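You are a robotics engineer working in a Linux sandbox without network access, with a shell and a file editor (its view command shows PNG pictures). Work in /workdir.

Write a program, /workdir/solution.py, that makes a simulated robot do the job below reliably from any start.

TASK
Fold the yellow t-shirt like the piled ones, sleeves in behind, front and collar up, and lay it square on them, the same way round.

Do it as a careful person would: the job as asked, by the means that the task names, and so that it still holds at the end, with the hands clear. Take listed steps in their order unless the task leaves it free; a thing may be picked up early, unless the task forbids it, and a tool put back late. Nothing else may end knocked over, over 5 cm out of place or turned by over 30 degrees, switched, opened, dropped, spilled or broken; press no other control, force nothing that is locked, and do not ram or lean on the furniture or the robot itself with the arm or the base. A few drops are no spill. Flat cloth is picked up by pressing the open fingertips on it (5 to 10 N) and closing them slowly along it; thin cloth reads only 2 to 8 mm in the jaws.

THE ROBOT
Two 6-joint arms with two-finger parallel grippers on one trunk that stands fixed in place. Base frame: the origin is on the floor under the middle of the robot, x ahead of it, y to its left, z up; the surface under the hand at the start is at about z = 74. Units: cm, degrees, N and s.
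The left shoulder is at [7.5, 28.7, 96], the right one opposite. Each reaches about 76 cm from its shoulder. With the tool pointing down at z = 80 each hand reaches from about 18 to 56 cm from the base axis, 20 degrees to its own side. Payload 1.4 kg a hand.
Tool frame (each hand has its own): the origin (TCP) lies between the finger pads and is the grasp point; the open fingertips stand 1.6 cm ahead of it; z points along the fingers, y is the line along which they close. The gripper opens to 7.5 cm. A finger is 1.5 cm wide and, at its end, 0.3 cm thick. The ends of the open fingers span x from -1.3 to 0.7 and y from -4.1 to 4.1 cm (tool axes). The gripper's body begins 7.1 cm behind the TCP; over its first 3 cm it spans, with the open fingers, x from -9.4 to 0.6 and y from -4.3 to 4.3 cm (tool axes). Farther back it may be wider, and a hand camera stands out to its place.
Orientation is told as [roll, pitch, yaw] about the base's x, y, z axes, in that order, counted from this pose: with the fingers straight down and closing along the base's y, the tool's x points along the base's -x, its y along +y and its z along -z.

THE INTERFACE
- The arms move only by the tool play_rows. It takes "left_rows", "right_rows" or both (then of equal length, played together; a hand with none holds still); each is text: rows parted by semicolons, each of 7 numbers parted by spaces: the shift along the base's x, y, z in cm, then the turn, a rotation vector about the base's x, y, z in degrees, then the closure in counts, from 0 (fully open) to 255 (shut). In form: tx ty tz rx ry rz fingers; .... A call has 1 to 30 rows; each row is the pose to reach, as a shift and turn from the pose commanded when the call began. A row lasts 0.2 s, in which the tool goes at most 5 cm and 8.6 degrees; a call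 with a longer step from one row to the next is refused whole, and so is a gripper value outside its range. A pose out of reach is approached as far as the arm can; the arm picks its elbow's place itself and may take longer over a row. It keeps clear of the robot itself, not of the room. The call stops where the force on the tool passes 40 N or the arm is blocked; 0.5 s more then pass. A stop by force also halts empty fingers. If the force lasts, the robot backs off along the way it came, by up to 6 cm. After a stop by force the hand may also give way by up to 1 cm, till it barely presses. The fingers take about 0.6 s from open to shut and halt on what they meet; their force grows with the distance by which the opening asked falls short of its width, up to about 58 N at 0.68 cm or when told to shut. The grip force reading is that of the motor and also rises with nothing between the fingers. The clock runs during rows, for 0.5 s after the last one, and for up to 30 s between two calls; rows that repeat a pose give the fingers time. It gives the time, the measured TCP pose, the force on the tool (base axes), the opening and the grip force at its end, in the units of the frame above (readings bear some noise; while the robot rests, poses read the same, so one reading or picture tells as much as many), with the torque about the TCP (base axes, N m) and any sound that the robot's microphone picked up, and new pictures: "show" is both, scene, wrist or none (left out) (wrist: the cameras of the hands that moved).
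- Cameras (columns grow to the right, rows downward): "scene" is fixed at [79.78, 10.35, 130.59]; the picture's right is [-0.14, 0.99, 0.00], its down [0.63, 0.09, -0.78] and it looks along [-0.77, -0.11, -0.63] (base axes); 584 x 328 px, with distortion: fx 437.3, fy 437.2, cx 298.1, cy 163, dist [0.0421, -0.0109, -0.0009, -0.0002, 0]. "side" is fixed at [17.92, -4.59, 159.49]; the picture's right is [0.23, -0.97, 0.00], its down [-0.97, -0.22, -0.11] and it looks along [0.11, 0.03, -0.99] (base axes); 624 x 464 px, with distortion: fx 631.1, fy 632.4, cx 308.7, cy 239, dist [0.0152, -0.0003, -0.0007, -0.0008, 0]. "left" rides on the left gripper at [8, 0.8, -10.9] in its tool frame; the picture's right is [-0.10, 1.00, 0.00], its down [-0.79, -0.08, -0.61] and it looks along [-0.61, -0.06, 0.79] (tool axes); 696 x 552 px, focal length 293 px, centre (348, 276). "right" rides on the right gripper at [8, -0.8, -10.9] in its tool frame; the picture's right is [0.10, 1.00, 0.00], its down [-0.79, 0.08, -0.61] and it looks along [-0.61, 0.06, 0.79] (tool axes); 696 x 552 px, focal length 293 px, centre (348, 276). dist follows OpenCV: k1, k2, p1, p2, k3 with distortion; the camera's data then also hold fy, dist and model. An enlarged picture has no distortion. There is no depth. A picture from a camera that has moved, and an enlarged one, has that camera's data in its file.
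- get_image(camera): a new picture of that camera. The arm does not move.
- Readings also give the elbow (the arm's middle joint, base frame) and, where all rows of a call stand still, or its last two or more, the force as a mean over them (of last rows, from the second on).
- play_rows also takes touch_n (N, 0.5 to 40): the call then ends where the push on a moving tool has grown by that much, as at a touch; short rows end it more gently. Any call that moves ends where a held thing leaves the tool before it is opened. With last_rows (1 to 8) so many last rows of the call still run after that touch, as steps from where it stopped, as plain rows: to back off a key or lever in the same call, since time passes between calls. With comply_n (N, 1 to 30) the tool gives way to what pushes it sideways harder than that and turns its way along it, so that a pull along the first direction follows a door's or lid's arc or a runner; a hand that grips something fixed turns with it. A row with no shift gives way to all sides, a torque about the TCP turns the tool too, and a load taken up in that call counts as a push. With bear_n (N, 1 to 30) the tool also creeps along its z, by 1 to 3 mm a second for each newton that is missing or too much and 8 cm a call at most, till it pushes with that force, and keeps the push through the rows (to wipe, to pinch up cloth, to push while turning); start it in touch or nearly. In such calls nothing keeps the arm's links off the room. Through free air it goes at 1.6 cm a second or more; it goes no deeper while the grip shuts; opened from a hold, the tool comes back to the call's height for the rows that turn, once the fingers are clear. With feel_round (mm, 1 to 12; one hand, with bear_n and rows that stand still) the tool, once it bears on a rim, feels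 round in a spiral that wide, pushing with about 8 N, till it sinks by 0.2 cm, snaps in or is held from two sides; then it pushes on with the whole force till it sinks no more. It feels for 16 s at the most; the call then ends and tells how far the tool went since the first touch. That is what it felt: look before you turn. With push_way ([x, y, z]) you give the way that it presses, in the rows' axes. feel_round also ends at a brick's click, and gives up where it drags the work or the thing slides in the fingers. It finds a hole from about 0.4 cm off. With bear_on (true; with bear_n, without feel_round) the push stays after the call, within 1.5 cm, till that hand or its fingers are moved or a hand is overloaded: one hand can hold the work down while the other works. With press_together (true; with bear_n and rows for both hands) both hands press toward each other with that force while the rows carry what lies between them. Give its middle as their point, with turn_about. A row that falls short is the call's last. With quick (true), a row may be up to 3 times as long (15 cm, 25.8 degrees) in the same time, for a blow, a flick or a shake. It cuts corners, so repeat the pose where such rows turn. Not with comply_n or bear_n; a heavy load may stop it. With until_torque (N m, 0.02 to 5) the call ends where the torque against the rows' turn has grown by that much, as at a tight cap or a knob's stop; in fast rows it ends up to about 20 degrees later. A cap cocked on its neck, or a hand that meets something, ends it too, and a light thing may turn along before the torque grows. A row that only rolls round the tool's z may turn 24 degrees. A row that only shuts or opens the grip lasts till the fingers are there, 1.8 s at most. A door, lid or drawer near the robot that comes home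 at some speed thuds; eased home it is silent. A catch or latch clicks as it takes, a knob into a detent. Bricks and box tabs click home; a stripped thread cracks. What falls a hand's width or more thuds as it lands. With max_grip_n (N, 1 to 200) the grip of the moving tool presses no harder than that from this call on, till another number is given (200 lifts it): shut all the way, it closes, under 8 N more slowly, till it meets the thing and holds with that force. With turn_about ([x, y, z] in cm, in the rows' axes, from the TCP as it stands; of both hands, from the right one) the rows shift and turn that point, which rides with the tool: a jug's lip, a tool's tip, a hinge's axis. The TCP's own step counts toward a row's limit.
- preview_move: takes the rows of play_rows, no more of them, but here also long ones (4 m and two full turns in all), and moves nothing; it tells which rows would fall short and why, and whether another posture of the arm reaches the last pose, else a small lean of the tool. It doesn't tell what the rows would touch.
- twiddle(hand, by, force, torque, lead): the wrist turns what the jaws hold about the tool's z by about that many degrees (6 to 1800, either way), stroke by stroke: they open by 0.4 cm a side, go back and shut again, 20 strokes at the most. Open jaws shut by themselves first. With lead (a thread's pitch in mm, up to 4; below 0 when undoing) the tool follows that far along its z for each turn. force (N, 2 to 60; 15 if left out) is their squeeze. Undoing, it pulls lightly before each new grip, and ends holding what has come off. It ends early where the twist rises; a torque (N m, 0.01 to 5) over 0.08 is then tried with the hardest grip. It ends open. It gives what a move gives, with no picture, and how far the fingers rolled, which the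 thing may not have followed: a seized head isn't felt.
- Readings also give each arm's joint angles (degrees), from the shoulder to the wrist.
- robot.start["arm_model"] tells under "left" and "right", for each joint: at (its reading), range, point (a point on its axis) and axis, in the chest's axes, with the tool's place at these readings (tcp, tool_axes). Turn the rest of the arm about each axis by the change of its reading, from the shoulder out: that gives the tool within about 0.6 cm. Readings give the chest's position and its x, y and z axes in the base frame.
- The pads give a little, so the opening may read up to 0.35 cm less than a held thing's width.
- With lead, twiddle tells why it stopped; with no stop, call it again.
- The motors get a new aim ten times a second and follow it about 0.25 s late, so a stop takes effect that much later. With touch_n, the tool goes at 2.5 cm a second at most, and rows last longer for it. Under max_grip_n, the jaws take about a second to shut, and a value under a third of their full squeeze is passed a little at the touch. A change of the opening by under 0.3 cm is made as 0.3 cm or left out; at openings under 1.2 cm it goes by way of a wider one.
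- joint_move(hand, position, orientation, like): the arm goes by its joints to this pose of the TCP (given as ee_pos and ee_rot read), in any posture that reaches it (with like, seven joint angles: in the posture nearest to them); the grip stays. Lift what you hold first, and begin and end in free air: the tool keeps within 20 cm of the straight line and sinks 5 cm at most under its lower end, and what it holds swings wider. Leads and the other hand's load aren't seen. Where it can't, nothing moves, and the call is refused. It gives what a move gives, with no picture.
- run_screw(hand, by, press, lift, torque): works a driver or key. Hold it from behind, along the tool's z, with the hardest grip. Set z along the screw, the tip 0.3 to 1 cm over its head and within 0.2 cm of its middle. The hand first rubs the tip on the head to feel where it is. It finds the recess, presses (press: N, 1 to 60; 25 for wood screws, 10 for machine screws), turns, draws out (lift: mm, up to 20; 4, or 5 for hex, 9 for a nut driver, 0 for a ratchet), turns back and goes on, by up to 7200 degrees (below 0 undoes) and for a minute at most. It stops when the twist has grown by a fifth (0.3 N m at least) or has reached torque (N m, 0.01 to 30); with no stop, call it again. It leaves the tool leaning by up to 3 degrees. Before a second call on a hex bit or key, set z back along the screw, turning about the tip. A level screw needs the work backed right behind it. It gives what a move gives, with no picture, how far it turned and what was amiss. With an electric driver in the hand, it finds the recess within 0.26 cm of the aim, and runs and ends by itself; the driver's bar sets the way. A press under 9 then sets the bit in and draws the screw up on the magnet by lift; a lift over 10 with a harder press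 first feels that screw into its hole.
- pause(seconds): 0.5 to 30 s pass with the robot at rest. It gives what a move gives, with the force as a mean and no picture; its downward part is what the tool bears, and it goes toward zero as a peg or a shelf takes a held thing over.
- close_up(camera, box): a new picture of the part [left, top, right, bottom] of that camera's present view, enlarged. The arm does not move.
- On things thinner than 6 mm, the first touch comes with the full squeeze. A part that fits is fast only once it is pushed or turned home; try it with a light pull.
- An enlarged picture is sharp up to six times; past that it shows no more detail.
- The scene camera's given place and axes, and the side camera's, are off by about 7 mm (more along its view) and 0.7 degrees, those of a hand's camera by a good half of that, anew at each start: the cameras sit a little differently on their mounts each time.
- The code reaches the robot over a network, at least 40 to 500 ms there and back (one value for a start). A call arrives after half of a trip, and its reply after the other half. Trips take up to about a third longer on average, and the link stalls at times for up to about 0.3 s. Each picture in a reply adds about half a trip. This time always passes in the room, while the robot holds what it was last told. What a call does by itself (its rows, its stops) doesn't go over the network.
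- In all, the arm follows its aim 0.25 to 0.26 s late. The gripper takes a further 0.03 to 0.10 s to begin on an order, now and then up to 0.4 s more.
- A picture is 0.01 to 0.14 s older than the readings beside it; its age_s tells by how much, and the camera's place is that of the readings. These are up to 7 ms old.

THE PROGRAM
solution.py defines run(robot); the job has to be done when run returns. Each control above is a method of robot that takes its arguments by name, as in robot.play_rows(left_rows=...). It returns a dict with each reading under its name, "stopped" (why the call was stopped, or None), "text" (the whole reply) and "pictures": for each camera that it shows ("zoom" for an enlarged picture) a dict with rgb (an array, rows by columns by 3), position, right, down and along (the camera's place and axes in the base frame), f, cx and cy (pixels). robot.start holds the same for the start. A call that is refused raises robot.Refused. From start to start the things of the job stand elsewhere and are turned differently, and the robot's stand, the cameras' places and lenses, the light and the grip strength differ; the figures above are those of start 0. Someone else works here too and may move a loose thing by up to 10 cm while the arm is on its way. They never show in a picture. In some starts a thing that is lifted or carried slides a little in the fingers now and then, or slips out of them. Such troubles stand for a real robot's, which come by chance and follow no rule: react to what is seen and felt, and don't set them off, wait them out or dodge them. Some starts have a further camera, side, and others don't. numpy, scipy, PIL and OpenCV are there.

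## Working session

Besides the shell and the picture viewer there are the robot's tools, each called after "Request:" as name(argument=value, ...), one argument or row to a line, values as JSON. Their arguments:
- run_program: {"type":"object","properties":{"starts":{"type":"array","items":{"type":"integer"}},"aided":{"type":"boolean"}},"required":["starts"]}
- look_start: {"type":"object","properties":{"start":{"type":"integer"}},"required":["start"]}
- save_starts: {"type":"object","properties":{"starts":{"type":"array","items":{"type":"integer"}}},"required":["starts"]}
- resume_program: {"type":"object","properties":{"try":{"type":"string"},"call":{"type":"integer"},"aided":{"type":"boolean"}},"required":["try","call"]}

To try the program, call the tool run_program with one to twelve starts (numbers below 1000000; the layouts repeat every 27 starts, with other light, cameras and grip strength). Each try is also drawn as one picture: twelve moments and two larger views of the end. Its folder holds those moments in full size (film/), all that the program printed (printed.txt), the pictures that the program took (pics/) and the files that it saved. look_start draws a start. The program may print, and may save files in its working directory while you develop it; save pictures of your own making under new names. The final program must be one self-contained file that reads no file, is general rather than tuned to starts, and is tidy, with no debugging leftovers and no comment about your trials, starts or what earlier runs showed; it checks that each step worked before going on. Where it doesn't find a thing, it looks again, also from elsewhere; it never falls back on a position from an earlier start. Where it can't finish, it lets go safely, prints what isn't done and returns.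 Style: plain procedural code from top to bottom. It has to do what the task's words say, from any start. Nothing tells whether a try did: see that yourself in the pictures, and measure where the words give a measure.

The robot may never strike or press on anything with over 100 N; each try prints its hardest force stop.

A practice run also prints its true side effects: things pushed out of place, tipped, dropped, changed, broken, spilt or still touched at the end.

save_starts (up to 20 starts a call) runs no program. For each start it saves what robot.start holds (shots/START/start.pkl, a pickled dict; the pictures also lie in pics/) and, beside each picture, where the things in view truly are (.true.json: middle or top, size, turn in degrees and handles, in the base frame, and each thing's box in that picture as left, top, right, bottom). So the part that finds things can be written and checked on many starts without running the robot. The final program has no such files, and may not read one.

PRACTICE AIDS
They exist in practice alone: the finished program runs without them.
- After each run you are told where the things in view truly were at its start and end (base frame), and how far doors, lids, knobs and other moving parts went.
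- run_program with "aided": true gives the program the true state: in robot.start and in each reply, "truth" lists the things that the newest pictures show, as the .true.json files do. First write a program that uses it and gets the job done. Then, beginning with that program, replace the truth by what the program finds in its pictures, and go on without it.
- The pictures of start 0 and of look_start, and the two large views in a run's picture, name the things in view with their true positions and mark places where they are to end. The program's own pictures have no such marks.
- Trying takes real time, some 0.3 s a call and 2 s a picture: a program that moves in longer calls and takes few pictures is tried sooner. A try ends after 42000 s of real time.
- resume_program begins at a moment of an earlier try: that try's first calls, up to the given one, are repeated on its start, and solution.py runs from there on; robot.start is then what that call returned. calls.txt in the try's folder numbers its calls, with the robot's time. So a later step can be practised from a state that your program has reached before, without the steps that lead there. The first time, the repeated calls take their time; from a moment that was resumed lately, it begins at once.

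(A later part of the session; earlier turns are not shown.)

```bash
cd /workdir; sed -n 1,420p final.py
```

```text
"""Folds the yellow t-shirt and lays it on the pile.

Each side is pinched along its fold line, lifted and laid down under the body. The strip is then lifted by its
middle, so that it hangs in half, and is laid on the pile collar first. A pile that the left hand can't reach over is
slid nearer for that, and slid back afterwards.

Lengths are in cm and angles in degrees. A frame is (x, y, heading); places in it are (along, across).
A pose is (fingertip place, tool axes, opening).
"""
import cv2
import numpy as np
from scipy import ndimage
from scipy.optimize import least_squares
from scipy.spatial.transform import Rotation

HANDS = ("left", "right")
SIDE = {"left": 1, "right": -1}
X, Y, Z = np.eye(3)

# The robot.
DOWN = np.diag([-1.0, 1.0, -1.0])
TIP = np.array([0.0, 0.0, 1.6])
OPEN = 7.5
SHOULDER = {hand: np.array([6.0, 30.0 * SIDE[hand], 96.0]) for hand in HANDS}
PLATFORM = np.array([[-20, -42, 60], [17.6, 42, 85]])
HAND_BALLS = np.array([[-6.5, 2.5, -10], [-6.5, -2.5, -10], [-2, 2.5, -10], [-2, -2.5, -10], [4, 0, -11],
                       [8.3, 0, -11.5], [0, 0, -4]])
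BALL_RADII = np.array([4, 4, 5, 4.5, 4.5, 4.5, 5.5, 4.5, 4, 3.5, 3.5, 3.5, 3.5, 1.5, 2.7, 2.5])
# Usual size of an arm's errors: six joints, shifts in tool and base axes, the camera's turn and shift.
ERROR_SPREAD = np.array([0.5, 1, 1, 2, 2, 3] + [0.5] * 3 + [0.6] * 3 + [0.4] * 3 + [0.35] * 3)
FIRM = 1e3
DRAW_LAG = 1.6

# The things: heights, and clockwise outlines about the middle of the flat shirt's hem and of a piled shirt.
TABLE = 74.0
CLOTH = TABLE + 0.25
PILE_RIM = TABLE + 3.3
PILE_TOP = TABLE + 4.0
HALF_SHIRT = np.array([(0, 15.1), (23.3, 15.1), (22, 18.9), (30, 23.8), (30.8, 23.1), (35.3, 14.5), (38.9, 6.8),
                       (40.1, 5.1), (39.1, 3)])
SHIRT = np.vstack([HALF_SHIRT, (38.7, 0), HALF_SHIRT[::-1] * [1, -1]])
PILE = np.array([(-9.8, 0), (-9.2, 6.3), (-7.8, 7.7), (-2.1, 7.6), (5.9, 8.2), (7.3, 6.7), (7.9, 5), (8.9, 4.1),
                 (8.2, -0.4), (8.9, -4.8), (7.9, -5.9), (7.3, -7.5), (6.4, -8.6), (-8.2, -8.4), (-9.1, -7.5)])
PILE_SIDE = 9.0
PILE_RADIUS = 6.1
PUSH_ROLL = 25.0
UNFOLDED = 30.0
LOOKOUTS = ((30, 0), (44, 0), (34, -20), (34, 20))

# The side folds: by side, how far from the middle the first and the second hand pinch, how far they lift inward and
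# up, and the least and most by which the shirt is drawn along as it is laid down.
FOLD_LINE = {-1: (8.0, 8.7), 1: (8.9, 9.15)}
FOLD_LIFT = {-1: (14.3, 15.9), 1: (17.0, 14.3)}
FOLD_DRAG = {-1: (6, 13), 1: (2.5, 2.5)}
SIDE_GRIPS = (2.8, 34.0)
SIDE_GAP = 4.0

# The half fold: where it is pinched, how it is held, and where it is laid on the pile.
HALF_LINE = 18.9
HALF_SKEW = -2.5
HALF_GRIP = 5.0
HALF_MARGIN = 2.8
HALF_GAP = 7.2
HANG = 17.6
TUCK = 28.0
STRETCH = 0.7
LAID_GRIP = -7.4

# How far the hands can work, and how far the pile may be left from its place.
EASY_REACH = 71.0
FULL_REACH = 73.0
NEAREST_GRIP = 23.0
FARTHEST_GRIP = 62.5
MOST_DRAWN = 3.7

state = {}


class Trouble(Exception):
    pass


def must(done, trouble):
    if not done:
        raise Trouble(trouble)


# ---------------------------------------------------------------- geometry

def rotation(vector):
    return Rotation.from_rotvec(vector, degrees=True).as_matrix()


def turn_between(axes, other):
    return Rotation.from_matrix(other @ axes.T).as_rotvec(degrees=True)


def angle_between(axes, other):
    return np.linalg.norm(turn_between(axes, other))


def unit(vector):
    return vector / np.sqrt(vector @ vector)


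def cross(a, b):
    return np.array([a[1] * b[2] - a[2] * b[1], a[2] * b[0] - a[0] * b[2], a[0] * b[1] - a[1] * b[0]])


def tool_axes(yaw=0.0, roll=0.0, pitch=0.0):
    """Axes of a tool whose pinched ridge heads along yaw, rolled about the ridge and pitched along it."""
    return Rotation.from_euler("ZXY", [yaw, roll, pitch], degrees=True).as_matrix() @ DOWN


def to_local(frame, points):
    return (points[..., :2] - frame[:2]) @ rotation(frame[2] * Z)[:2, :2]


def to_base(frame, along, across, z=TABLE):
    return np.array([frame[0], frame[1], z]) + rotation(frame[2] * Z) @ [along, across, 0]


def outside_by(points, polygon):
    """Signed distance of points from a polygon."""
    sides = np.roll(polygon, -1, 0) - polygon
    rel = points[:, None] - polygon
    share = np.clip((rel * sides).sum(2) / (sides ** 2).sum(1), 0, 1)
    distance = np.linalg.norm(rel - share[..., None] * sides, axis=2).min(1)
    spans = (rel[..., 1] > 0) != (rel[..., 1] > sides[:, 1])
    right = (sides[:, 0] * rel[..., 1] - sides[:, 1] * rel[..., 0]) * sides[:, 1] > 0
    return np.where((spans & right).sum(1) % 2, -distance, distance)


# ---------------------------------------------------------------- arm model

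def linkage(hand, position, axes):
    """Joint points, joint axes and the room to the joints' stops (about degrees) at a TCP pose."""
    base = SHOULDER[hand]
    wrist = position - 16.7 * axes[:, 2] - 4.32 * axes[:, 0]
    out = unit((wrist - base) * [1, 1, 0])
    normal = cross(Z, out)
    link = unit(axes[:, 2] - normal * (axes[:, 2] @ normal))
    swing = cross(normal, link)
    shoulder, knuckle = base + 2 * out, wrist - 7.37 * link
    span = np.linalg.norm(knuckle - shoulder)
    rise = np.arctan2((knuckle - shoulder) @ Z, (knuckle - shoulder) @ out)
    rise += np.arccos(np.clip((span ** 2 + 26.4 ** 2 - 25.22 ** 2) / (2 * span * 26.4), -1, 1))
    elbow = shoulder + 26.4 * (np.cos(rise) * out + np.sin(rise) * Z)
    fore = knuckle - elbow
    bend = np.degrees(np.arctan2(cross(fore, link) @ normal, fore @ link)) - 13.76
    lean = np.degrees(np.arcsin(axes[:, 2] @ normal))
    roll = np.degrees(np.arctan2(axes[:, 0] @ cross(axes[:, 2], swing), axes[:, 0] @ swing))
    room = np.array([79 - abs(bend), 88 - abs(lean), 118 - abs(roll), 6 * (51.6 - span)])
    return (np.array([base, shoulder, elbow, knuckle, wrist, wrist]),
            np.array([Z, normal, normal, normal, swing, axes[:, 2]]), room)


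def error_terms(hand, position, axes):
    """How the errors of an arm shift and turn its tool at a read pose."""
    points, joint_axes, _ = linkage(hand, position, axes)
    return np.c_[np.radians(cross(joint_axes.T, (position - points).T)), axes, np.eye(3)], joint_axes.T


def pose_error(terms, errors):
    return terms[0] @ errors[:12], rotation(terms[1] @ errors[:6])


def read_pose(reply, hand):
    turned = Rotation.from_euler("xyz", reply[hand + "_ee_rot"], degrees=True)
    return np.array(reply[hand + "_ee_pos"], float), turned.as_matrix() @ DOWN


def tip_pose(hand, position, axes):
    """True fingertip place and tool axes for a read TCP pose."""
    shift, twist = pose_error(error_terms(hand, position, axes), state["errors"][hand])
    return position + shift + twist @ axes @ TIP, twist @ axes


def tcp_pose(hand, tip, axes):
    """TCP pose to command so that the fingertips truly come to a place."""
    position, read = tip - axes @ TIP, axes
    for _ in range(2):
        shift, twist = pose_error(error_terms(hand, position, read), state["errors"][hand])
        position, read = tip - axes @ TIP - shift, twist.T @ axes
    return position, read


def joint_room(hand, tip, axes):
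    return linkage(hand, *tcp_pose(hand, tip, axes))[2]


def balls(hand, tip, axes):
    """Centres of the balls that enclose an arm with its hand and camera."""
    position = tip - axes @ TIP
    (_, shoulder, elbow, knuckle, wrist, _), joint_axes, _ = linkage(hand, position, axes)
    return np.vstack([shoulder + np.outer([1 / 3, 2 / 3, 1], elbow - shoulder),
                      elbow + np.outer([0.25, 0.5, 0.75, 1], knuckle - elbow),
                      wrist, wrist - 6.5 * joint_axes[4], position + HAND_BALLS @ axes.T])


def arm_clearance(left, right):
    return (np.linalg.norm(left[:, None] - right, axis=2) - BALL_RADII[:, None] - BALL_RADII).min(1)


def room_clearance(centres):
    """Clearance of an arm's outer balls from the table and from the robot's own platform."""
    beside = np.maximum(np.maximum(PLATFORM[0] - centres, centres - PLATFORM[1]), 0)
    inside = np.where(beside.any(1), 0, PLATFORM[1, 0] - centres[:, 0])
    return (np.minimum(np.linalg.norm(beside, axis=1) - inside, centres[:, 2] - TABLE) - BALL_RADII)[3:]


def postures(wishes, firmness, slack=0.0):
    """Tip places and tool angles near the wished ones that the arms reach, clear of each other and the room.

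    wishes: hand -> (tip, [yaw, roll, pitch]); firmness: hand -> cost of a degree off each angle;
    slack: how far all tips may readily shift together. Also gives the remaining strain.
    """
    def unpack(guess):
        shift = np.r_[slack * guess[:2], 0]
        return {hand: (tip + shift, angles + offsets / np.array(firmness[hand]))
                for (hand, (tip, angles)), offsets in zip(wishes.items(), guess[2:].reshape(-1, 3))}

    def strains(guess):
        parts, centres = [], []
        for hand, (tip, angles) in unpack(guess).items():
            axes = tool_axes(*angles)
            centres.append(balls(hand, tip, axes))
            parts += [6 - joint_room(hand, tip, axes), 4 * (1.2 - room_clearance(centres[-1]))]
        if len(centres) == 2:
            parts.append(1.5 * (4.6 - arm_clearance(*centres)))
        return np.r_[guess, np.logaddexp(0, np.concatenate(parts) - 1)]

    fit = least_squares(strains, np.zeros(2 + 3 * len(wishes)), max_nfev=40, ftol=1e-3)
    return unpack(fit.x), np.sqrt(2 * fit.cost)


def posed(plan, gap):
    return {hand: (tip, tool_axes(*angles), gap) for hand, (tip, angles) in plan.items()}


def shifted(pose, shift, gap=None):
    return pose[0] + shift, pose[1], pose[2] if gap is None else gap


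# ---------------------------------------------------------------- motion

def aimed_pose(hand):
    """The pose that a hand was last sent to."""
    return (*tip_pose(hand, *state["aim"][hand]), state["gap"][hand])


def reached_tip(hand):
    return tip_pose(hand, *read_pose(state["reply"], hand))[0]


def thickness(hand):
    return state["reply"][hand + "_finger_gap"]


def send(paths, **options):
    """Plays one row for each pose of the hands' paths; tells whether all rows ran."""
    rows, ends = {}, {}
    for hand, poses in paths.items():
        origin, origin_axes = state["aim"][hand]
        lines = []
        for tip, axes, gap in poses:
            position, read = ends[hand] = tcp_pose(hand, tip, axes)
            step = np.r_[position - origin, turn_between(origin_axes, read)]
            lines.append(" ".join(f"{value:.3f}" for value in step) + f" {round(255 * (1 - gap / OPEN))}")
        rows[hand + "_rows"] = ";".join(lines)
    state["reply"] = reply = state["robot"].play_rows(**rows, **options)
    state["gap"].update({hand: poses[-1][2] for hand, poses in paths.items()})
    state["stopped"] = bool(reply["stopped"])
    whole = not state["stopped"] and "out of reach" not in reply["text"]
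    if not whole:
        settle(0.5)
        ends = {hand: read_pose(state["reply"], hand) for hand in paths}
    state["aim"].update(ends)
    return whole


def settle(seconds=1.5):
    """Lets the arms' swing die away, which their readings don't show."""
    state["reply"] = state["robot"].pause(seconds=seconds)


def within_reach(hand, tip, axes):
    """The tool axes, turned as little as it takes for the arm to reach a place."""
    def lacks(twist):
        return np.r_[0.05 * twist, np.maximum(3.5 - joint_room(hand, tip, rotation(twist) @ axes), 0)]

    if not lacks(np.zeros(3)).any():
        return axes
    return rotation(least_squares(lacks, np.zeros(3), x_scale=5, max_nfev=15, ftol=1e-3).x) @ axes


def between(a, b, share):
    return a[0] + share * (b[0] - a[0]), rotation(share * turn_between(a[1], b[1])) @ a[1], a[2] + share * (b[2] - a[2])


def spans(routes, length, angle):
    """For each leg of the routes, how many steps of a length or angle the busier hand needs."""
    return np.max([[max(np.linalg.norm(b[0] - a[0]) / length, angle_between(a[1], b[1]) / angle, 0.003)
                    for a, b in zip(poses, poses[1:])] for poses in routes.values()], 0)


def detailed(routes):
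    """Routes from where the hands are, in short steps that the arms can reach."""
    routes = {hand: [aimed_pose(hand)] + poses for hand, poses in routes.items()}
    counts = spans(routes, 5, 15).astype(int) + 1
    for hand, poses in routes.items():
        steps = [between(a, b, share) for a, b, count in zip(poses, poses[1:], counts)
                 for share in np.arange(1, count + 1) / count]
        routes[hand] = poses[:1] + [(tip, within_reach(hand, tip, axes), gap) for tip, axes, gap in steps]
    return routes


def eased(routes, speed):
    """Paths, a pose for each row, that take the hands along their routes in step, gently at both ends."""
    routes = detailed(routes)
    marks = np.r_[0, np.cumsum(spans(routes, speed, 7.5))]
    count = int(np.ceil(marks[-1] + 1.8))
    pace = np.minimum(np.minimum(np.arange(count) + 1, count - np.arange(count)) / 2.7, 1)
    places = np.interp(np.cumsum(pace) / pace.sum() * marks[-1], marks, np.arange(len(marks)))
    legs = np.minimum(places.astype(int), len(marks) - 2)
    return {hand: [between(poses[leg], poses[leg + 1], place - leg) for leg, place in zip(legs, places)]
            for hand, poses in routes.items()}


def move(routes, speed=4.2, attempts=3):
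    """Moves the hands through their poses at a speed in cm a row; tells whether they got to the end."""
    paths = eased(routes, speed)
    count = len(next(iter(paths.values())))
    most = 30 if min(state["gap"].values()) > 0 else 8
    for rows in np.array_split(np.arange(count), -(-count // most)):
        if send({hand: poses[rows[0]:rows[-1] + 1] for hand, poses in paths.items()}):
            continue
        off = np.sum([[np.linalg.norm(tip - reached_tip(hand)) + angle_between(axes, aimed_pose(hand)[1]) / 8
                       for tip, axes, _ in poses] for hand, poses in paths.items()], 0)
        if off[-1] < 2:
            return True
        rest = min(rows[off[rows].argmin()] + 3, count - 1)
        return (attempts > 1 and not state["stopped"]
                and move({hand: poses[rest:] for hand, poses in paths.items()}, speed, attempts - 1))
    return True


def least_clearance(routes):
    routes = detailed(routes)
    count = max(map(len, routes.values()))
    left, right = ([balls(hand, *pose[:2]) for pose in routes.get(hand, [aimed_pose(hand)] * count)] for hand in HANDS)
    return min(arm_clearance(*pair).min() for pair in zip(left, right))


def travel(goals):
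    """Takes empty hands to their poses, by way of their own sides where they would come close."""
    options = []
    for outward in (0, 10, 20):
        routes = {hand: [shifted(pose, outward * SIDE[hand] * Y * np.clip((22 - SIDE[hand] * pose[0][1]) / 20, 0, 1))
                         for pose in (aimed_pose(hand), goal)] + [goal] for hand, goal in goals.items()}
        options.append((least_clearance(routes) - 0.03 * outward, routes))
        if options[-1][0] > 4:
            break
    return move(max(options, key=lambda option: option[0])[1])


def park_left():
    travel({"left": (np.array([34, 18, 97.0]), tool_axes(-60), OPEN)})


def side_by_side(x, y, spread, z, yaw=0.0):
    """Mirrored poses of the two open hands."""
    return {hand: (np.array([x, y + SIDE[hand] * spread, z]), tool_axes(SIDE[hand] * yaw), OPEN) for hand in HANDS}


# ---------------------------------------------------------------- pictures

def camera(view, errors):
    """True place and axes (right, down, along) of the camera of a view."""
    picture = view["picture"]
    shift, twist = pose_error(view["terms"], errors)
    arm = picture["position"] - view["position"] + view["axes"] @ errors[15:18]
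    return (view["position"] + shift + twist @ arm,
            twist @ rotation(view["axes"] @ errors[12:15]) @ np.c_[picture["right"], picture["down"], picture["along"]])


def on_plane(view, pixels, z, errors=None):
    picture = view["picture"]
    place, axes = camera(view, state["errors"][view["hand"]] if errors is None else errors)
    rays = np.c_[(pixels - [picture["cx"], picture["cy"]]) / picture["f"], np.ones(len(pixels))] @ axes.T
    return place + rays * ((z - place[2]) / np.minimum(rays[:, 2], -0.05))[:, None]


def colours(rgb):
    """Log red/green and green/blue ratios against the grey of the picture, and brightness."""
    smooth = cv2.GaussianBlur(rgb.astype(np.float32), (0, 0), 0.8) + 4
    logs = np.log(smooth)
    red, yellow, light = logs[..., 0] - logs[..., 1], logs[..., 1] - logs[..., 2], smooth.max(2)
    grey = (abs(red - 0.08) < 0.25) & (abs(yellow - 0.08) < 0.28) & (light > 70)
    if grey.sum() < 500:
        return red - 0.08, yellow - 0.1, light
    return red - np.median(red[grey]), yellow - np.median(yellow[grey]), light


def blobs(view, mask, keep):
    """The parts of a mask that lie on the table and pass a test."""
    labels, count = ndimage.label(cv2.morphologyEx(mask.astype(np.uint8), cv2.MORPH_OPEN, np.ones((3, 3), np.uint8)))
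    found = np.zeros(mask.shape, bool)
    for number in np.flatnonzero(np.bincount(labels.ravel(), minlength=count + 1)[1:] > 60) + 1:
        blob = labels == number
        x, y, _ = on_plane(view, np.argwhere(blob).mean(0)[None, ::-1], TABLE + 1)[0]
        if 8 < x < 80 and abs(y) < 75 and keep(blob):
            found |= blob
    return found


def rim(mask, light, least):
    """Outline pixels of a mask, without those at the picture's border or at something darker."""
    mask = ndimage.binary_fill_holes(mask)
    contours, _ = cv2.findContours(mask.astype(np.uint8), cv2.RETR_EXTERNAL, cv2.CHAIN_APPROX_NONE)
```

```bash
cd /workdir; sed -n 420,760p final.py
```

```text
    contours, _ = cv2.findContours(mask.astype(np.uint8), cv2.RETR_EXTERNAL, cv2.CHAIN_APPROX_NONE)
    if not contours:
        return np.zeros((0, 2))
    pixels = np.vstack([contour[:, 0] for contour in contours])
    slope = np.stack(np.gradient(cv2.GaussianBlur(mask.astype(np.float32), (0, 0), 2))[::-1], -1)
    outward = -slope[pixels[:, 1], pixels[:, 0]]
    outward /= np.linalg.norm(outward, axis=1)[:, None] + 1e-9
    inner, outer = (ndimage.map_coordinates(light, (pixels + reach * outward).T[::-1], order=1, mode="nearest")
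                    for reach in (-4, 5))
    good = ((pixels > 4) & (pixels < np.array(mask.shape[::-1]) - 5)).all(1) & (outer > least * inner)
    return (pixels + 0.5 * outward)[good]


def make_view(reply, hand, picture):
    """A hand camera's picture with the inner and the outline pixels of the yellow shirt and of the pile's top."""
    position, axes = read_pose(reply, hand)
    red, yellow, light = colours(picture["rgb"])
    view = {"hand": hand, "picture": picture, "position": position, "axes": axes, "light": light,
            "terms": error_terms(hand, position, axes)}

    def is_yellow(blob):
        strength = np.median(yellow[blob])
        return strength > 0.55 and np.median(red[blob]) < 0.4 * strength

    shirt = blobs(view, (yellow > 0.38) & (red < 0.62 * yellow) & (red > -0.05), is_yellow)
    pile = blobs(view, (red < -0.22) & (yellow < 0.0) & (light > 40), lambda blob: blob.sum() > 400)
    covered = ndimage.maximum_filter(shirt, 11)
    view["shirt"] = np.argwhere(shirt[::3, ::3])[:, ::-1] * 3.0, rim(shirt, light, 0.72)
    view["pile"] = np.argwhere(pile[::3, ::3])[:, ::-1] * 3.0, rim(pile, light * ~(covered & ~pile), 0.45)
    return view


def look(hands=HANDS):
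    settle()
    return [make_view(state["reply"], hand, state["robot"].get_image(camera=hand)["pictures"][hand]) for hand in hands]


def shows(views, thing):
    return sum(len(view[thing][1]) for view in views) > 150


def points_of(views, thing, z):
    """Inner and outline points of a thing that lies at a height."""
    return [np.vstack([on_plane(view, view[thing][part], z) for view in views]) for part in (0, 1)]


def thinned(items, count):
    return items[np.linspace(0, len(items) - 1, min(count, len(items))).astype(int)]


def fit_outline(polygon, inner, edge, headings):
    """Frame that lays a polygon over the inner and outline points of a thing, and how far most of these miss it."""
    inner, edge = thinned(inner, 150), thinned(edge, 200)

    def misses(frame):
        return np.r_[outside_by(to_local(frame, edge), polygon),
                     np.maximum(outside_by(to_local(frame, inner), polygon), 0)]

    moments = cv2.moments(polygon.astype(np.float32))
    middle = moments["m10"] / moments["m00"] * X
    fits = [least_squares(misses, np.r_[(np.median(inner, 0) - rotation(heading * Z) @ middle)[:2], heading],
                          loss="soft_l1", f_scale=0.3, max_nfev=20, x_scale=[1, 1, 3]) for heading in headings]
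    best = min(fits, key=lambda fit: fit.cost)
    return np.r_[best.x[:2], (best.x[2] + 180) % 360 - 180], np.percentile(abs(best.fun[:len(edge)]), 85)


# ---------------------------------------------------------------- calibration

def tip_pixels(view, errors):
    """Where the two open fingertips should show in a view."""
    picture = view["picture"]
    shift, twist = pose_error(view["terms"], errors)
    tips = view["position"] + shift + np.array([[0.65, -3.95, 1.6], [0.65, 3.95, 1.6]]) @ (twist @ view["axes"]).T
    place, axes = camera(view, errors)
    local = (tips - place) @ axes
    return local[:, :2] / local[:, 2:] * picture["f"] + [picture["cx"], picture["cy"]]


def seen_tip_pixels(views):
    """Where the two open fingertips show in the views of one hand."""
    light = np.max([view["light"] for view in views], 0)
    pixels = []
    for column, row in tip_pixels(views[0], np.zeros(18)).round().astype(int):
        patch = light[row - 30:row + 50, column - 35:column + 35]
        labels, _ = ndimage.label(patch < (np.percentile(patch, 8) + np.percentile(patch, 70)) / 2)
        rows, columns = np.nonzero(labels == np.bincount(labels[-1], labels[-1] > 0).argmax())
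        pixels.append([columns[rows <= rows.min() + 2].mean() + column - 35, rows.min() + row - 30.5])
    return np.array(pixels)


def calibrate(views, frame):
    """Fits both arms' errors and the flat shirt's place and size to its outline; gives its frame if all views agree."""
    samples = []
    for view in views:
        inner, edge = (pixels[outside_by(to_local(frame, on_plane(view, pixels, CLOTH)), SHIRT) < 12]
                       for pixels in view["shirt"])
        if len(edge) > 200:
            samples.append((view, thinned(edge, 60), thinned(inner, 25)))
    own = {hand: [view for view, _, _ in samples if view["hand"] == hand] for hand in HANDS}
    if min(map(len, own.values())) < 2:
        return None
    tips = {hand: seen_tip_pixels(own[hand]) for hand in HANDS}

    def unpack(guess):
        return SHIRT * (1 + 0.02 * guess[3:5]), dict(zip(HANDS, guess[5:].reshape(2, 18) * ERROR_SPREAD))

    def outline_misses(guess):
        outline, errors = unpack(guess)
        for view, edge, inner in samples:
            points = on_plane(view, np.vstack([edge, inner]), CLOTH, errors[view["hand"]])
            miss = outside_by(to_local(guess[:3], points), outline)
            yield miss[:len(edge)], np.maximum(miss[len(edge):], 0)

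    def misses(guess, loose):
        errors = unpack(guess)[1]
        seen = np.concatenate([np.concatenate(pair) for pair in outline_misses(guess)]) / loose
        off = np.ravel([tip_pixels(own[hand][0], errors[hand]) - tips[hand] for hand in HANDS])
        shifts = np.ravel([view["terms"][0] @ errors[view["hand"]][:12] for view, _, _ in samples])
        return np.r_[seen / (1 + 4 * seen ** 2) ** 0.25, off / (1 + off ** 2 / 4) ** 0.25, shifts / 0.9, guess[3:]]

    guess = np.r_[frame, np.zeros(38)]
    for loose in (4.0, 1.2, 0.35):
        guess = least_squares(misses, guess, args=(loose,), max_nfev=25, ftol=1e-4).x
    agreeing = [view for (view, _, _), (edge, _) in zip(samples, outline_misses(guess)) if np.median(abs(edge)) < 0.35]
    if len(agreeing) < len(samples):
        return calibrate(agreeing, guess[:3]) if len(agreeing) == len(samples) - 1 > 5 else None
    state["outline"], state["errors"] = unpack(guess)
    return guess[:3]


# ---------------------------------------------------------------- finding things

def shirt_views(frame):
    """Views of the shirt from both of its sides."""
    x, y, _ = to_base(frame, 20, 0)
    travel(side_by_side(min(x, 44), y, 16, 94, -76))
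    return look()


def survey():
    """Finds the flat shirt and calibrates the arms on it; gives its frame and the views taken."""
    for lookout in (None,) + LOOKOUTS:
        if lookout:
            travel(side_by_side(*lookout, 12, 99.5))
        views = look()
        if not shows(views, "shirt"):
            continue
        frame, _ = fit_outline(SHIRT, *points_of(views, "shirt", CLOTH), (-40, 0, 40))
        x, y, _ = to_base(frame, 20, 0)
        for poses in (side_by_side(28, y, 12, 99.5), side_by_side(x - 4, y, 14, 88.5, -40)):
            travel(poses)
            views += look()
        views += shirt_views(frame)
        frame = calibrate(views, fit_outline(SHIRT, *points_of(views, "shirt", CLOTH), range(0, 360, 45))[0])
        if frame is not None:
            return frame, views
    raise Trouble("the yellow t-shirt wasn't found lying flat, so it is not folded")


def folded_outline(edges):
    """The shirt's outline with what lies beyond its two long edges (side -> distance) folded under."""
    outline = state["outline"]
    points = np.vstack([np.linspace(a, b, 20, endpoint=False) for a, b in zip(outline, np.roll(outline, -1, 0))])
    points = points[(points[:, 1] <= edges[1]) & (points[:, 1] >= -edges[-1])]
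    return cv2.approxPolyDP(points.astype(np.float32), 0.15, True)[:, 0].astype(float)


def near_half(view, part, frame):
    """Inner or outline points on the camera's side of the shirt; a raised fold looks too wide from behind."""
    points = on_plane(view, view["shirt"][part], CLOTH + 0.3)
    return points[np.sign(to_local(frame, view["picture"]["position"])[1]) * to_local(frame, points)[:, 1] > -4]


def fit_shirt(views, frame, edges):
    """The shirt's frame, its long edges near the expected ones, and how far it differs from such a shape."""
    frame, _ = fit_outline(folded_outline(edges), *points_of(views, "shirt", CLOTH + 0.3), [frame[2]])
    inner, edge = (np.vstack([near_half(view, part, frame) for view in views]) for part in (0, 1))
    seen = dict(edges)
    for _ in range(2):
        frame, miss = fit_outline(folded_outline(seen), inner, edge, [frame[2]])
        along, across = to_local(frame, edge).T
        for side, line in edges.items():
            beside = side * across[(along > 4) & (along < 33) & (side * across > 0)]
            if line < UNFOLDED and len(beside):
                seen[side] = np.clip(np.median(beside), line - 2.5, line + 2.5)
    return frame, seen, miss


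def locate(frame, *shapes):
    """Looks at the shirt and fits each of the expected pairs of long edges to it."""
    views = shirt_views(frame)
    for lookout in LOOKOUTS:
        if shows(views, "shirt"):
            return [fit_shirt(views, frame, edges) for edges in shapes]
        travel(side_by_side(*lookout, 12, 99.5))
        views = look()
    raise Trouble("the yellow t-shirt was lost from view and is not on the pile")


def still_there(frame, edges, hand):
    """Whether the part of the shirt under a hand lies where it was last seen."""
    view, = look([hand])
    outlines = [on_plane(view, view["shirt"][1], CLOTH + height) for height in (0, 0.6, 1.2)]
    near = np.linalg.norm(outlines[0] - view["picture"]["position"], axis=1) < 32
    if near.sum() < 50:
        return False
    misses = [abs(outside_by(to_local(frame, points[near]), folded_outline(edges))) for points in outlines]
    return np.percentile(np.min(misses, 0), 80) < 2.5


def pile_views(pile):
    """Two views from the right hand over the pile, with the pile clear of the fingers."""
    views = []
    for yaw in (-65, 15):
        angles = np.array([yaw, 0, 0])
        for _ in range(2):
            tip = to_base(pile, 0, 0, PILE_TOP) + tool_axes(*angles) @ [1.5, 0, -22]
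            tip[0] = max(tip[0], 32)
            tip, angles = postures({"right": (tip, angles)}, {"right": [0.05, 0.1, 0.1]})[0]["right"]
        travel({"right": (tip, tool_axes(*angles), OPEN)})
        views += look(["right"])
    return views


def fit_pile(views, headings=range(0, 360, 45)):
    return fit_outline(PILE, *points_of(views, "pile", PILE_RIM), headings)


def sight_pile(views):
    """The pile's frame, heading toward the collars, if the views show it, and how far its outline misses."""
    return fit_pile(views) if shows(views, "pile") else (None, np.inf)


def find_pile(pile):
    """The pile's frame from close views, taken first where it is thought to be."""
    for lookout in LOOKOUTS:
        for _ in range(2):
            if pile is not None:
                pile, miss = sight_pile(pile_views(pile))
                if miss < 0.9:
                    return pile
        travel(side_by_side(*lookout, 12, 99.5))
        pile, _ = sight_pile(look())
    raise Trouble("the pile wasn't found, so the t-shirt is not on it")


def find_top(pile):
    """The frame, near a given one, of whichever shirt lies uppermost on the pile."""
    views = pile_views(pile)
    tops = [points_of(views, thing, z) for thing, z in (("shirt", PILE_TOP + 1), ("pile", PILE_RIM))
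            if shows(views, thing)]
    must(tops, "the pile was lost from view and may be out of its place")
    inner, edge = max(tops, key=lambda top: (outside_by(to_local(pile, top[0]), PILE) < 0).sum())
    return fit_outline(PILE, inner, edge, [pile[2]])[0]


# ---------------------------------------------------------------- handling cloth

def press(hands, gaps, force, **options):
    """Takes the fingers through some openings while they bear on the cloth."""
    paths = {hand: [shifted(aimed_pose(hand), 0, gap) for gap in gaps] for hand in hands}
    if not send(paths, bear_n=force, push_way=[0, 0, -1], **options):
        return False
    for hand in hands:
        position, read = state["aim"][hand]
        state["aim"][hand] = np.r_[position[:2], read_pose(state["reply"], hand)[0][2] - 0.5], read
    return True


def bear_down(plan, gap, force):
    """Sets the fingertips on the cloth at their planned places and presses them on it."""
    must(move({hand: [shifted(pose, 0.4 * Z)] for hand, pose in posed(plan, gap).items()}, 2.5),
         "a hand didn't get down to the cloth, so the job is left undone")
    for _ in range(3):
        heights = {hand: reached_tip(hand)[2] for hand in plan}
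        press(list(plan), [gap] * 4, force)
        if all(state["reply"][hand + "_force"][2] > 7 or heights[hand] - reached_tip(hand)[2] < 0.15 for hand in plan):
            break


def draw(tips, shift):
    """Presses the fingertips on a thing at these places and draws it along the table."""
    wishes = {hand: (tip, np.zeros(3)) for hand, tip in tips.items()}
    plan, _ = postures(wishes, {hand: [0.05, 0.3, 0.1] for hand in tips})
    poses = posed(plan, 3)
    travel({hand: shifted(pose, 6 * Z) for hand, pose in poses.items()})
    bear_down(plan, 3, 7)
    way = shift + DRAW_LAG * unit(shift)
    send({hand: [shifted(aimed_pose(hand), share * way) for share in np.r_[1:10, 9] / 9] for hand in tips},
         bear_n=7, push_way=[0, 0, -1])
    move({hand: [(reached_tip(hand) + up * Z, *poses[hand][1:]) for up in (2, 10)] for hand in tips})


def pinch(grips, hands, gap, wanted):
    """Presses the open fingertips on the cloth and shuts them along it, anew farther in if they hold too little."""
    plan = grips["pinch"]
    middle = (plan["left"][0] + plan["right"][0]) / 2
    for force, enough in ((7.5, wanted), (8.7, 0.5 * wanted), (10, 0.12)):
        bear_down({hand: plan[hand] for hand in hands}, gap, force)
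        if not press(hands, [0], force, max_grip_n=40):
            press(hands, [0], force)
        weak = [hand for hand in hands if thickness(hand) < enough]
        if not weak:
            return
        move({hand: [shifted(aimed_pose(hand), 0.1 * Z, gap)] for hand in hands}, 0.1)
        move({hand: [shifted(posed(plan, gap)[hand], 2 * Z)] for hand in hands})
        plan.update({hand: (plan[hand][0] + 0.8 * unit(middle - plan[hand][0]), plan[hand][1]) for hand in weak})
    raise Trouble("the t-shirt couldn't be pinched, so it is not folded and not on the pile")


def hover(grips, gap):
    first, second = grips["order"]
    poses = posed(grips["pinch"], gap)
    must(travel({first: shifted(poses[first], 7 * Z), second: shifted(poses[second], [2, 20 * SIDE[second], 13])}),
         "the hands didn't get over the t-shirt")


def approach(frame, edges, plan, gap):
    """Brings the hands over the grips that a plan gives, anew if the shirt isn't where it was."""
    grips = plan(frame, edges)
    hover(grips, gap)
    if not still_there(frame, edges, grips["order"][0]):
        (frame, edges, _), = locate(frame, edges)
        grips = plan(frame, edges)
        hover(grips, gap)
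    return frame, edges, grips


def follow(route, speed):
    """Moves the hands that hold the shirt through pairs of poses; tells whether they arrived and still hold it."""
    hands = list(route[0])
    return move({hand: [poses[hand] for poses in route] for hand in hands}, speed) and min(map(thickness, hands)) > 0.08


def release(hands=HANDS):
    """Opens the fingers and draws them up off the cloth."""
    poses = {hand: aimed_pose(hand) for hand in hands}
    move({hand: [shifted(pose, 0.3 * Z, 2.5), shifted(pose, 1.5 * (Z - pose[1][:, 2]), 3.5)]
          for hand, pose in poses.items()}, 0.8)
    move({hand: [shifted(pose, [1, 4 * SIDE[hand], 11], 4)] for hand, pose in poses.items()})
```

```bash
cd /workdir; sed -n 760,1052p final.py; cat wrap.py; cat fk.sh
```

```text
def lay_back(grips):
    """Puts the shirt down where it was taken up."""
    move({hand: [shifted(pose, 1.5 * Z)] for hand, pose in posed(grips["pinch"], 0).items()}, 2)
    release()


# ---------------------------------------------------------------- the side folds

def grips_in_turn(tips, heading, side):
    """Postures for two pinches: by the hand of a side alone, then by the other, with the first one leant aside."""
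    first, second = order = HANDS[::side]
    wishes = {first: (tips[first], np.array([heading, -15 * side, 0])), second: (tips[second], heading * X)}
    pair, strain = postures(wishes, {first: [0.15, 0.03, 0.04], second: [0.15, FIRM, 0.04]})
    alone, more = postures({first: (tips[first], pair[first][1] * [1, 0, 1])}, {first: [0.15, FIRM, 0.1]})
    return {"order": order, "pinch": {**pair, **alone}, "aside": pair[first][1], "strain": np.hypot(strain, more)}


def side_grips(frame, side):
    """Grips at both ends of a side's fold line, by whichever hands reach them with more ease."""
    line = dict(zip(HANDS[::side], FOLD_LINE[side]))
    options = [{hand: to_base(frame, along, side * line[hand], CLOTH) for hand, along in zip(hands, SIDE_GRIPS)}
               for hands in (HANDS, HANDS[::-1])]
    return min((grips_in_turn(tips, frame[2], side) for tips in options), key=lambda grips: grips["strain"])


def pinch_in_turn(grips):
    first, second = grips["order"]
    pinch(grips, [first], SIDE_GAP, 0.2)
    poses = posed(grips["pinch"], SIDE_GAP)
    aside = poses[first][0] + 0.8 * Z, tool_axes(*grips["aside"]), 0
    must(move({first: [aside, aside],
               second: [shifted(poses[second], shift) for shift in ([1, 10 * SIDE[second], 8], [0, SIDE[second], 4])]}),
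         "the second hand didn't get over the t-shirt")
    settle(0.5)
    pinch(grips, [second], SIDE_GAP, 0.2)


def side_route(grips, outward, side, drag):
    """The way that lifts a side until its sleeve hangs, and lays the body down over it."""
    inward, height = FOLD_LIFT[side]
    end = drag - SIDE_GAP / 2
    route = []
    for out, up, roll in ((-1.5, 4, 12), (-inward, height, 8), ((end - 5 - inward) / 2, height / 2 + 2.1, 15),
                          (end - 5, 4.2, 25), (end, 0.7, 25)):
        wishes = {hand: (tip + out * outward + up * Z, angles - [0, side * roll, 0])
                  for hand, (tip, angles) in grips["pinch"].items()}
        route.append(posed(postures(wishes, {hand: [0.15, 0.04, 0.1] for hand in HANDS})[0], 0))
    return route


def draw_shirt_near(frame, edges):
    """Draws the flat shirt toward the robot if its shoulders are at the end of the arms' reach; gives its frame."""
    for _ in range(2):
        beyond = to_base(frame, SIDE_GRIPS[1], 0)[0] - FARTHEST_GRIP
        if beyond > 0:
            shift = -(beyond + 5) * X
            draw({hand: to_base(frame, 3.5, SIDE[hand] * 11, CLOTH) for hand in HANDS}, shift)
            (frame, _, _), = locate(frame + shift, edges)
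    return frame


def fold_side(frame, edges, side):
    """Folds one side with its sleeve under the body; gives the shirt's new frame and long edges."""
    for _ in range(3):
        frame, edges, grips = approach(frame, edges, lambda place, _: side_grips(place, side), SIDE_GAP)
        outward = rotation(frame[2] * Z) @ (side * Y)
        drag = np.clip(4 - side * to_base(frame, 20, 0)[1], *FOLD_DRAG[side])
        pinch_in_turn(grips)
        route = side_route(grips, outward, side, drag)
        if follow(route[:2], 3) and follow(route[2:], 2):
            release()
            frame = frame + np.r_[drag * outward[:2], 0]
        else:
            lay_back(grips)
        folded, unfolded = locate(frame, {**edges, side: min(FOLD_LINE[side])}, edges)
        if folded[2] < 2.2:
            return folded[:2]
        frame = min(folded, unfolded, key=lambda fit: fit[2])[0]
    raise Trouble("a sleeve wouldn't fold in, so the t-shirt is not folded and not on the pile")


# ---------------------------------------------------------------- sliding the pile

def left_reach(pile):
    """How far the left hand has to reach to lay the shirt on the pile."""
    return max(np.linalg.norm((to_base(pile, along, HALF_GRIP) - SHOULDER["left"])[:2])
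               for along in (LAID_GRIP, LAID_GRIP + HANG))


def handy_place(pile):
    """The nearest frame, along an arc to the left, where both hands reach over the pile with ease."""
    for shift in range(3, 26):
        places = [np.r_[to_base(pile + [0, 0, turn / 2], 0, shift)[:2], pile[2] + turn] for turn in range(3 * shift)]
        place = next((place for place in places if left_reach(place) < EASY_REACH), None)
        if place is not None:
            return place
    raise Trouble("the pile is out of reach, so the t-shirt is not on it")


def push_line(start, goal, side):
    """Ends of the straight push on one side of the pile that takes it from one frame to another."""
    def turn_error(ends):
        way, arm = (ends[1] - ends[0])[:2], start[:2] - ends[0][:2]
        lead = np.arctan2(way[0] * arm[1] - way[1] * arm[0], way @ arm)
        growth = np.exp(np.linalg.norm(way) * np.linalg.norm(arm) / (arm @ arm + PILE_RADIUS ** 2))
        return abs(np.degrees(2 * np.arctan(growth * np.tan(lead / 2)) - lead) - goal[2] + start[2])

    return min(([to_base(frame, along, side * PILE_SIDE, TABLE + 1.5) for frame in (start, goal)]
                for along in np.arange(-6, 6, 0.25)), key=turn_error)


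def slide(start, goal, side):
    """Pushes the pile at its lowest shirt, with the shut fingers of the right hand."""
    def beside(frame, tip, back=0, up=0):
        angles = np.array([frame[2] - 15, -PUSH_ROLL, 0] if side > 0 else [frame[2] - 75, 0, 12])
        wish = tip + to_base([0, 0, frame[2]], 0, side * back, up), angles
        return posed(postures({"right": wish}, {"right": [0.05, 0.2, 0.1]})[0], 0.5)["right"]

    first, last = push_line(start, goal, side)
    must(travel({"right": beside(start, first, 5, 10)}) and move({"right": [beside(start, first, 3)]}, 2.5),
         "the hand didn't get beside the pile")
    move({"right": [beside(start, first)] + 2 * [beside(goal, last)]}, 1.0)
    tip = aimed_pose("right")[0]
    move({"right": [beside(goal, tip, 3, 0.5), beside(goal, tip, 5, 10)]})


def note_slid(goal):
    """Finds the pile after it was moved toward a goal, and notes how far it went."""
    pile = find_pile(goal)
    state["slid"] += pile - state["pile"]
    state["pile"] = pile


def bring_near():
    """Slides the pile, if need be, until both hands reach over it."""
    for _ in range(3):
        if left_reach(state["pile"]) > FULL_REACH:
            goal = handy_place(state["pile"])
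            slide(state["pile"], goal, -1)
            note_slid(goal)
    must(left_reach(state["pile"]) <= FULL_REACH, "the pile wouldn't slide within reach, so the t-shirt is not on it")


def make_room():
    """Draws the pile out a little, if need be, until the hands fit between its fold and the robot's platform."""
    for _ in range(3):
        pile = state["pile"]
        lack = NEAREST_GRIP - min(to_base(pile, LAID_GRIP, across)[0] for across in (-HALF_GRIP, HALF_GRIP))
        left = MOST_DRAWN - state["slid"][0]
        if min(lack, left) > 0.9 or left < -0.6:
            shift = min(lack, left) * X
            draw({"right": to_base(pile, 0, 0, PILE_TOP) + 3 * unit(shift)}, shift)
            note_slid(pile + shift)


def put_back():
    """Slides the pile back to where it stood."""
    pile, home = state["pile"], state["pile"] - state["slid"]
    for _ in range(3):
        aside = to_local(home, pile)[1]
        if np.hypot(aside, (pile - home)[2] / 8) > 2.2:
            park_left()
            slide(pile, home, np.sign(aside))
            pile = find_top(home)
    must(np.linalg.norm((pile - home)[:2]) < 4.8 and abs(pile - home)[2] < 25, "the pile isn't back in its place")


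# ---------------------------------------------------------------- the half fold, onto the pile

def half_grips(frame, edges):
    """Grips side by side across the middle of the strip, with the hands leant apart."""
    middle = (edges[1] - edges[-1]) / 2
    apart = np.clip(edges[1] - middle - HALF_MARGIN, HALF_GRIP - 1, HALF_GRIP)
    fold = np.r_[to_base(frame, HALF_LINE, middle)[:2], frame[2] + HALF_SKEW]
    wishes = {hand: (to_base(fold, 0, SIDE[hand] * apart, CLOTH + 0.6), np.array([fold[2] - 90, 0, pitch]))
              for hand, pitch in zip(HANDS, (-35, 20))}
    return {"order": HANDS[::-1], "pinch": postures(wishes, {hand: [0.15, FIRM, 0.04] for hand in HANDS})[0]}


def fold_frame(tips):
    """The frame between two fingertip places, heading toward the collar."""
    x, y, _ = tips["left"] - tips["right"]
    return np.r_[(tips["left"] + tips["right"])[:2] / 2, np.degrees(np.arctan2(-x, y))]


def holding(grips, frame, z, roll=0.0, tuck=1.0):
    """Poses of the hands that hold the fold taut across a frame, turned inward to keep its edges from spreading."""
    tips = {hand: tip for hand, (tip, _) in grips["pinch"].items()}
    apart = np.linalg.norm(tips["left"] - tips["right"]) / 2 + STRETCH
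    yaw = frame[2] - fold_frame(tips)[2]
    wishes = {hand: (to_base(frame, 0, SIDE[hand] * apart, z), angles + [yaw, roll, -SIDE[hand] * tuck * TUCK])
              for hand, (_, angles) in grips["pinch"].items()}
    return posed(postures(wishes, {hand: [0.12, 0.07, 0.04 + 0.08 * tuck] for hand in HANDS}, slack=0.8)[0], 0)


def over_pile(pile, rest):
    """Frame and height of the fold while some length of the shirt is still to be laid on the pile."""
    return np.r_[to_base(pile, LAID_GRIP + rest, 0)[:2], pile[2]], PILE_TOP + 2.2 + 0.9 * rest


def lift_middle(frame, edges):
    """Takes up the strip by its middle so that it hangs in half; gives the grips."""
    for _ in range(3):
        frame, edges, grips = approach(frame, edges, half_grips, HALF_GAP)
        must(move({hand: [shifted(pose, 4 * Z)] for hand, pose in posed(grips["pinch"], HALF_GAP).items()}),
             "the hands didn't get over the t-shirt")
        settle(0.5)
        pinch(grips, HANDS, HALF_GAP, 0.42)
        fold = fold_frame({hand: tip for hand, (tip, _) in grips["pinch"].items()})
        if follow([holding(grips, fold, CLOTH + 5, tuck=0.3), holding(grips, fold, PILE_TOP + HANG + 1.5)], 2.5):
            return grips
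        lay_back(grips)
        (frame, edges, miss), = locate(frame, edges)
        must(miss < 2.5, "the t-shirt slipped from the fingers and is not on the pile")
    raise Trouble("the t-shirt kept slipping from the fingers and is not on the pile")


def carry(grips, pile):
    """Takes the hanging shirt to where it just clears the pile's front."""
    start = fold_frame({hand: aimed_pose(hand)[0] for hand in HANDS})
    goal, z = over_pile(pile, HANG + 1)
    must(follow([holding(grips, start + share * (goal - start), z) for share in (0.33, 0.67, 1)], 2.5),
         "the t-shirt didn't get to the pile")


def stack(grips):
    """Carries the hanging shirt over the pile, checks the pile's place and lays the shirt down and back on it."""
    carry(grips, state["pile"])
    views = look(["right"])
    if shows(views, "pile"):
        seen, miss = fit_pile(views, [state["pile"][2]])
        if miss < 0.9 and np.linalg.norm((seen - state["pile"]) / [1, 1, 4]) > 2:
            state["pile"] = seen
            carry(grips, seen)
    route = [holding(grips, *over_pile(state["pile"], rest), roll, tuck)
             for rest, roll, tuck in ((12.5, 4, 1), (9, 8, 1), (5, 14, 0.6), (2.5, 20, 0.3), (0, 20, 0))]
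    must(follow(route, 2) or max(reached_tip(hand)[2] for hand in HANDS) < PILE_TOP + 5.5,
         "the t-shirt wasn't laid down on the pile")
    release()


def inspect(pile):
    """Measures the folded shirt against the pile and says so if it doesn't lie square on it."""
    park_left()
    views = pile_views(pile)
    must(shows(views, "shirt"), "the t-shirt is not on the pile")
    outline = to_local(pile, points_of(views, "shirt", PILE_TOP + 1)[1])
    low, high = np.percentile(outline, [1, 99], axis=0)
    off = abs(np.r_[low - PILE.min(0), high - PILE.max(0)]).max()
    print(f"The folded t-shirt measures {high[0] - low[0]:.1f} by {high[1] - low[1]:.1f} cm; "
          f"its edges are up to {off:.1f} cm off the pile's.")
    must(off <= 2.5, "the t-shirt doesn't lie square on the pile")


def let_go():
    """Lowers whatever is still held, opens the hands and lifts them clear."""
    poses = {hand: aimed_pose(hand) for hand in HANDS}
    drop = max(min(pose[0][2] for pose in poses.values()) - PILE_TOP - 3, 0)
    try:
        if min(state["gap"].values()) == 0:
            move({hand: [shifted(pose, -drop * Z)] for hand, pose in poses.items()}, 2)
        low = [hand for hand in HANDS if state["gap"][hand] == 0 or aimed_pose(hand)[0][2] < PILE_TOP + 6]
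        if low:
            release(low)
    except state["robot"].Refused:
        print("The hands couldn't be lifted clear.")


def fold_and_stack():
    frame, views = survey()
    edges = {-1: UNFOLDED, 1: UNFOLDED}
    frame = draw_shirt_near(frame, edges)
    for side in (-1, 1):
        frame, edges = fold_side(frame, edges, side)
    state["pile"] = find_pile(sight_pile([view for view in views if view["hand"] == "right"])[0])
    bring_near()
    make_room()
    stack(lift_middle(frame, edges))
    inspect(state["pile"])


def run(robot):
    state.update(robot=robot, reply=robot.start, errors={hand: np.zeros(18) for hand in HANDS},
                 aim={hand: read_pose(robot.start, hand) for hand in HANDS}, gap={hand: OPEN for hand in HANDS},
                 pile=np.zeros(3), slid=np.zeros(3))
    for step in (fold_and_stack, put_back):
        try:
            step()
        except (Trouble, robot.Refused) as trouble:
            print(f"Not done: {trouble}.")
            let_go()
"""Logging hooks around final.py for practice runs."""
import final as F, numpy as np
from dev import *
N={'n':0}
def hook(name,before=None,after=None):
    f=getattr(F,name)
    def g(*a,**k):
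        if before: before(*a,**k)
        r=f(*a,**k)
        if after: after(r,*a,**k)
        return r
    setattr(F,name,g)
def step(*a): N['n']+=1; N['f']=0
def fol(*a): N['f']+=1; tag(f"way{N['n']}_{N['f']}")
def show(p): return ' '.join(f"{h[0]} {v[0]} {F.Rotation.from_matrix(v[1]@F.DOWN).as_euler('ZXY',degrees=True).round()}" for h,v in p.items())
hook('survey',lambda:(N.update(n=0),tag('survey')),lambda r:say('frame',r[0]))
hook('fold_side',step); hook('lift_middle',step)
hook('hover',lambda *a:tag(f"hover{N['n']}")); hook('pinch',lambda *a:tag(f"pinch{N['n']}"))
hook('pinch',None,lambda r,g,hs,*a:[say('held',h,F.thickness(h),F.state['reply'][h+'_grasp_force']) for h in hs])
hook('follow',fol,lambda r,*a:r or say('FOLLOW FAILED'))
hook('release',lambda *a:tag(f"open{N['n']}")); hook('lay_back',lambda *a:say('LAY BACK'))
hook('locate',lambda *a:tag(f"after{N['n']}"),lambda r,*a:say('located',r[0][0],[-round(float(r[0][1][-1]),2),round(float(r[0][1][1]),2)],round(r[0][2],2),*[f'other {x[2]:.1f}' for x in r[1:]]))
hook('still_there',None,lambda r,*a:r or say('MOVED?'))
hook('find_pile',lambda *a:tag('pile'))
hook('fit_pile',None,lambda r,*a:say('pilefit',r[0],round(r[1],2)))
hook('carry',None,lambda *a:tag('over3'))
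hook('holding',None,lambda r,*a,**k:say('lay',show(r)))
hook('inspect',lambda *a:tag('after3'))
def tp(): 
    return [np.r_[truth(c)['centre'],truth(c)['yaw']+90] for c in('blue','red') if truth(c)]
hook('slide',lambda a,b,s:(tag('slide%d'%s),say('slide',a,b,s,'true',*tp())))
hook('find_top',lambda *a:tag('end'),lambda r,*a:say('top',r,'true',*tp()))
hook('inspect',None,lambda *a:say('Y',{k:v for k,v in (truth('yellow') or {}).items() if k not in('box','name')}))
hook('draw',lambda t,s:(tag('draw'),say('draw',t,s,'true',*tp())))
hook('note_slid',None,lambda *a:say('slid',F.state['slid'],'true',*tp()))
for nm in('side_grips','half_grips'): hook(nm,None,lambda r,*a:say('grips',r['order'],{h:v[1].round() for h,v in r['pinch'].items()},r.get('aside'),r.get('strain')))
#!/bin/bash
# dry run on two cores
sed 's#/tmp/fk#/tmp/fk2#g' fake.py > fake2.py
A=(); B=(); i=0; for n in "$@"; do if ((i++%2)); then B+=($n); else A+=($n); fi; done
python3 fake.py ${A[@]} > /tmp/a.txt 2>&1 & python3 fake2.py ${B[@]} > /tmp/b.txt 2>&1; wait
cp /tmp/fk2/trace?*.txt /tmp/fk/ 2>/dev/null; rm -f /tmp/fk2/trace?*.txt; cat /tmp/a.txt /tmp/b.txt | cut -c1-220
```

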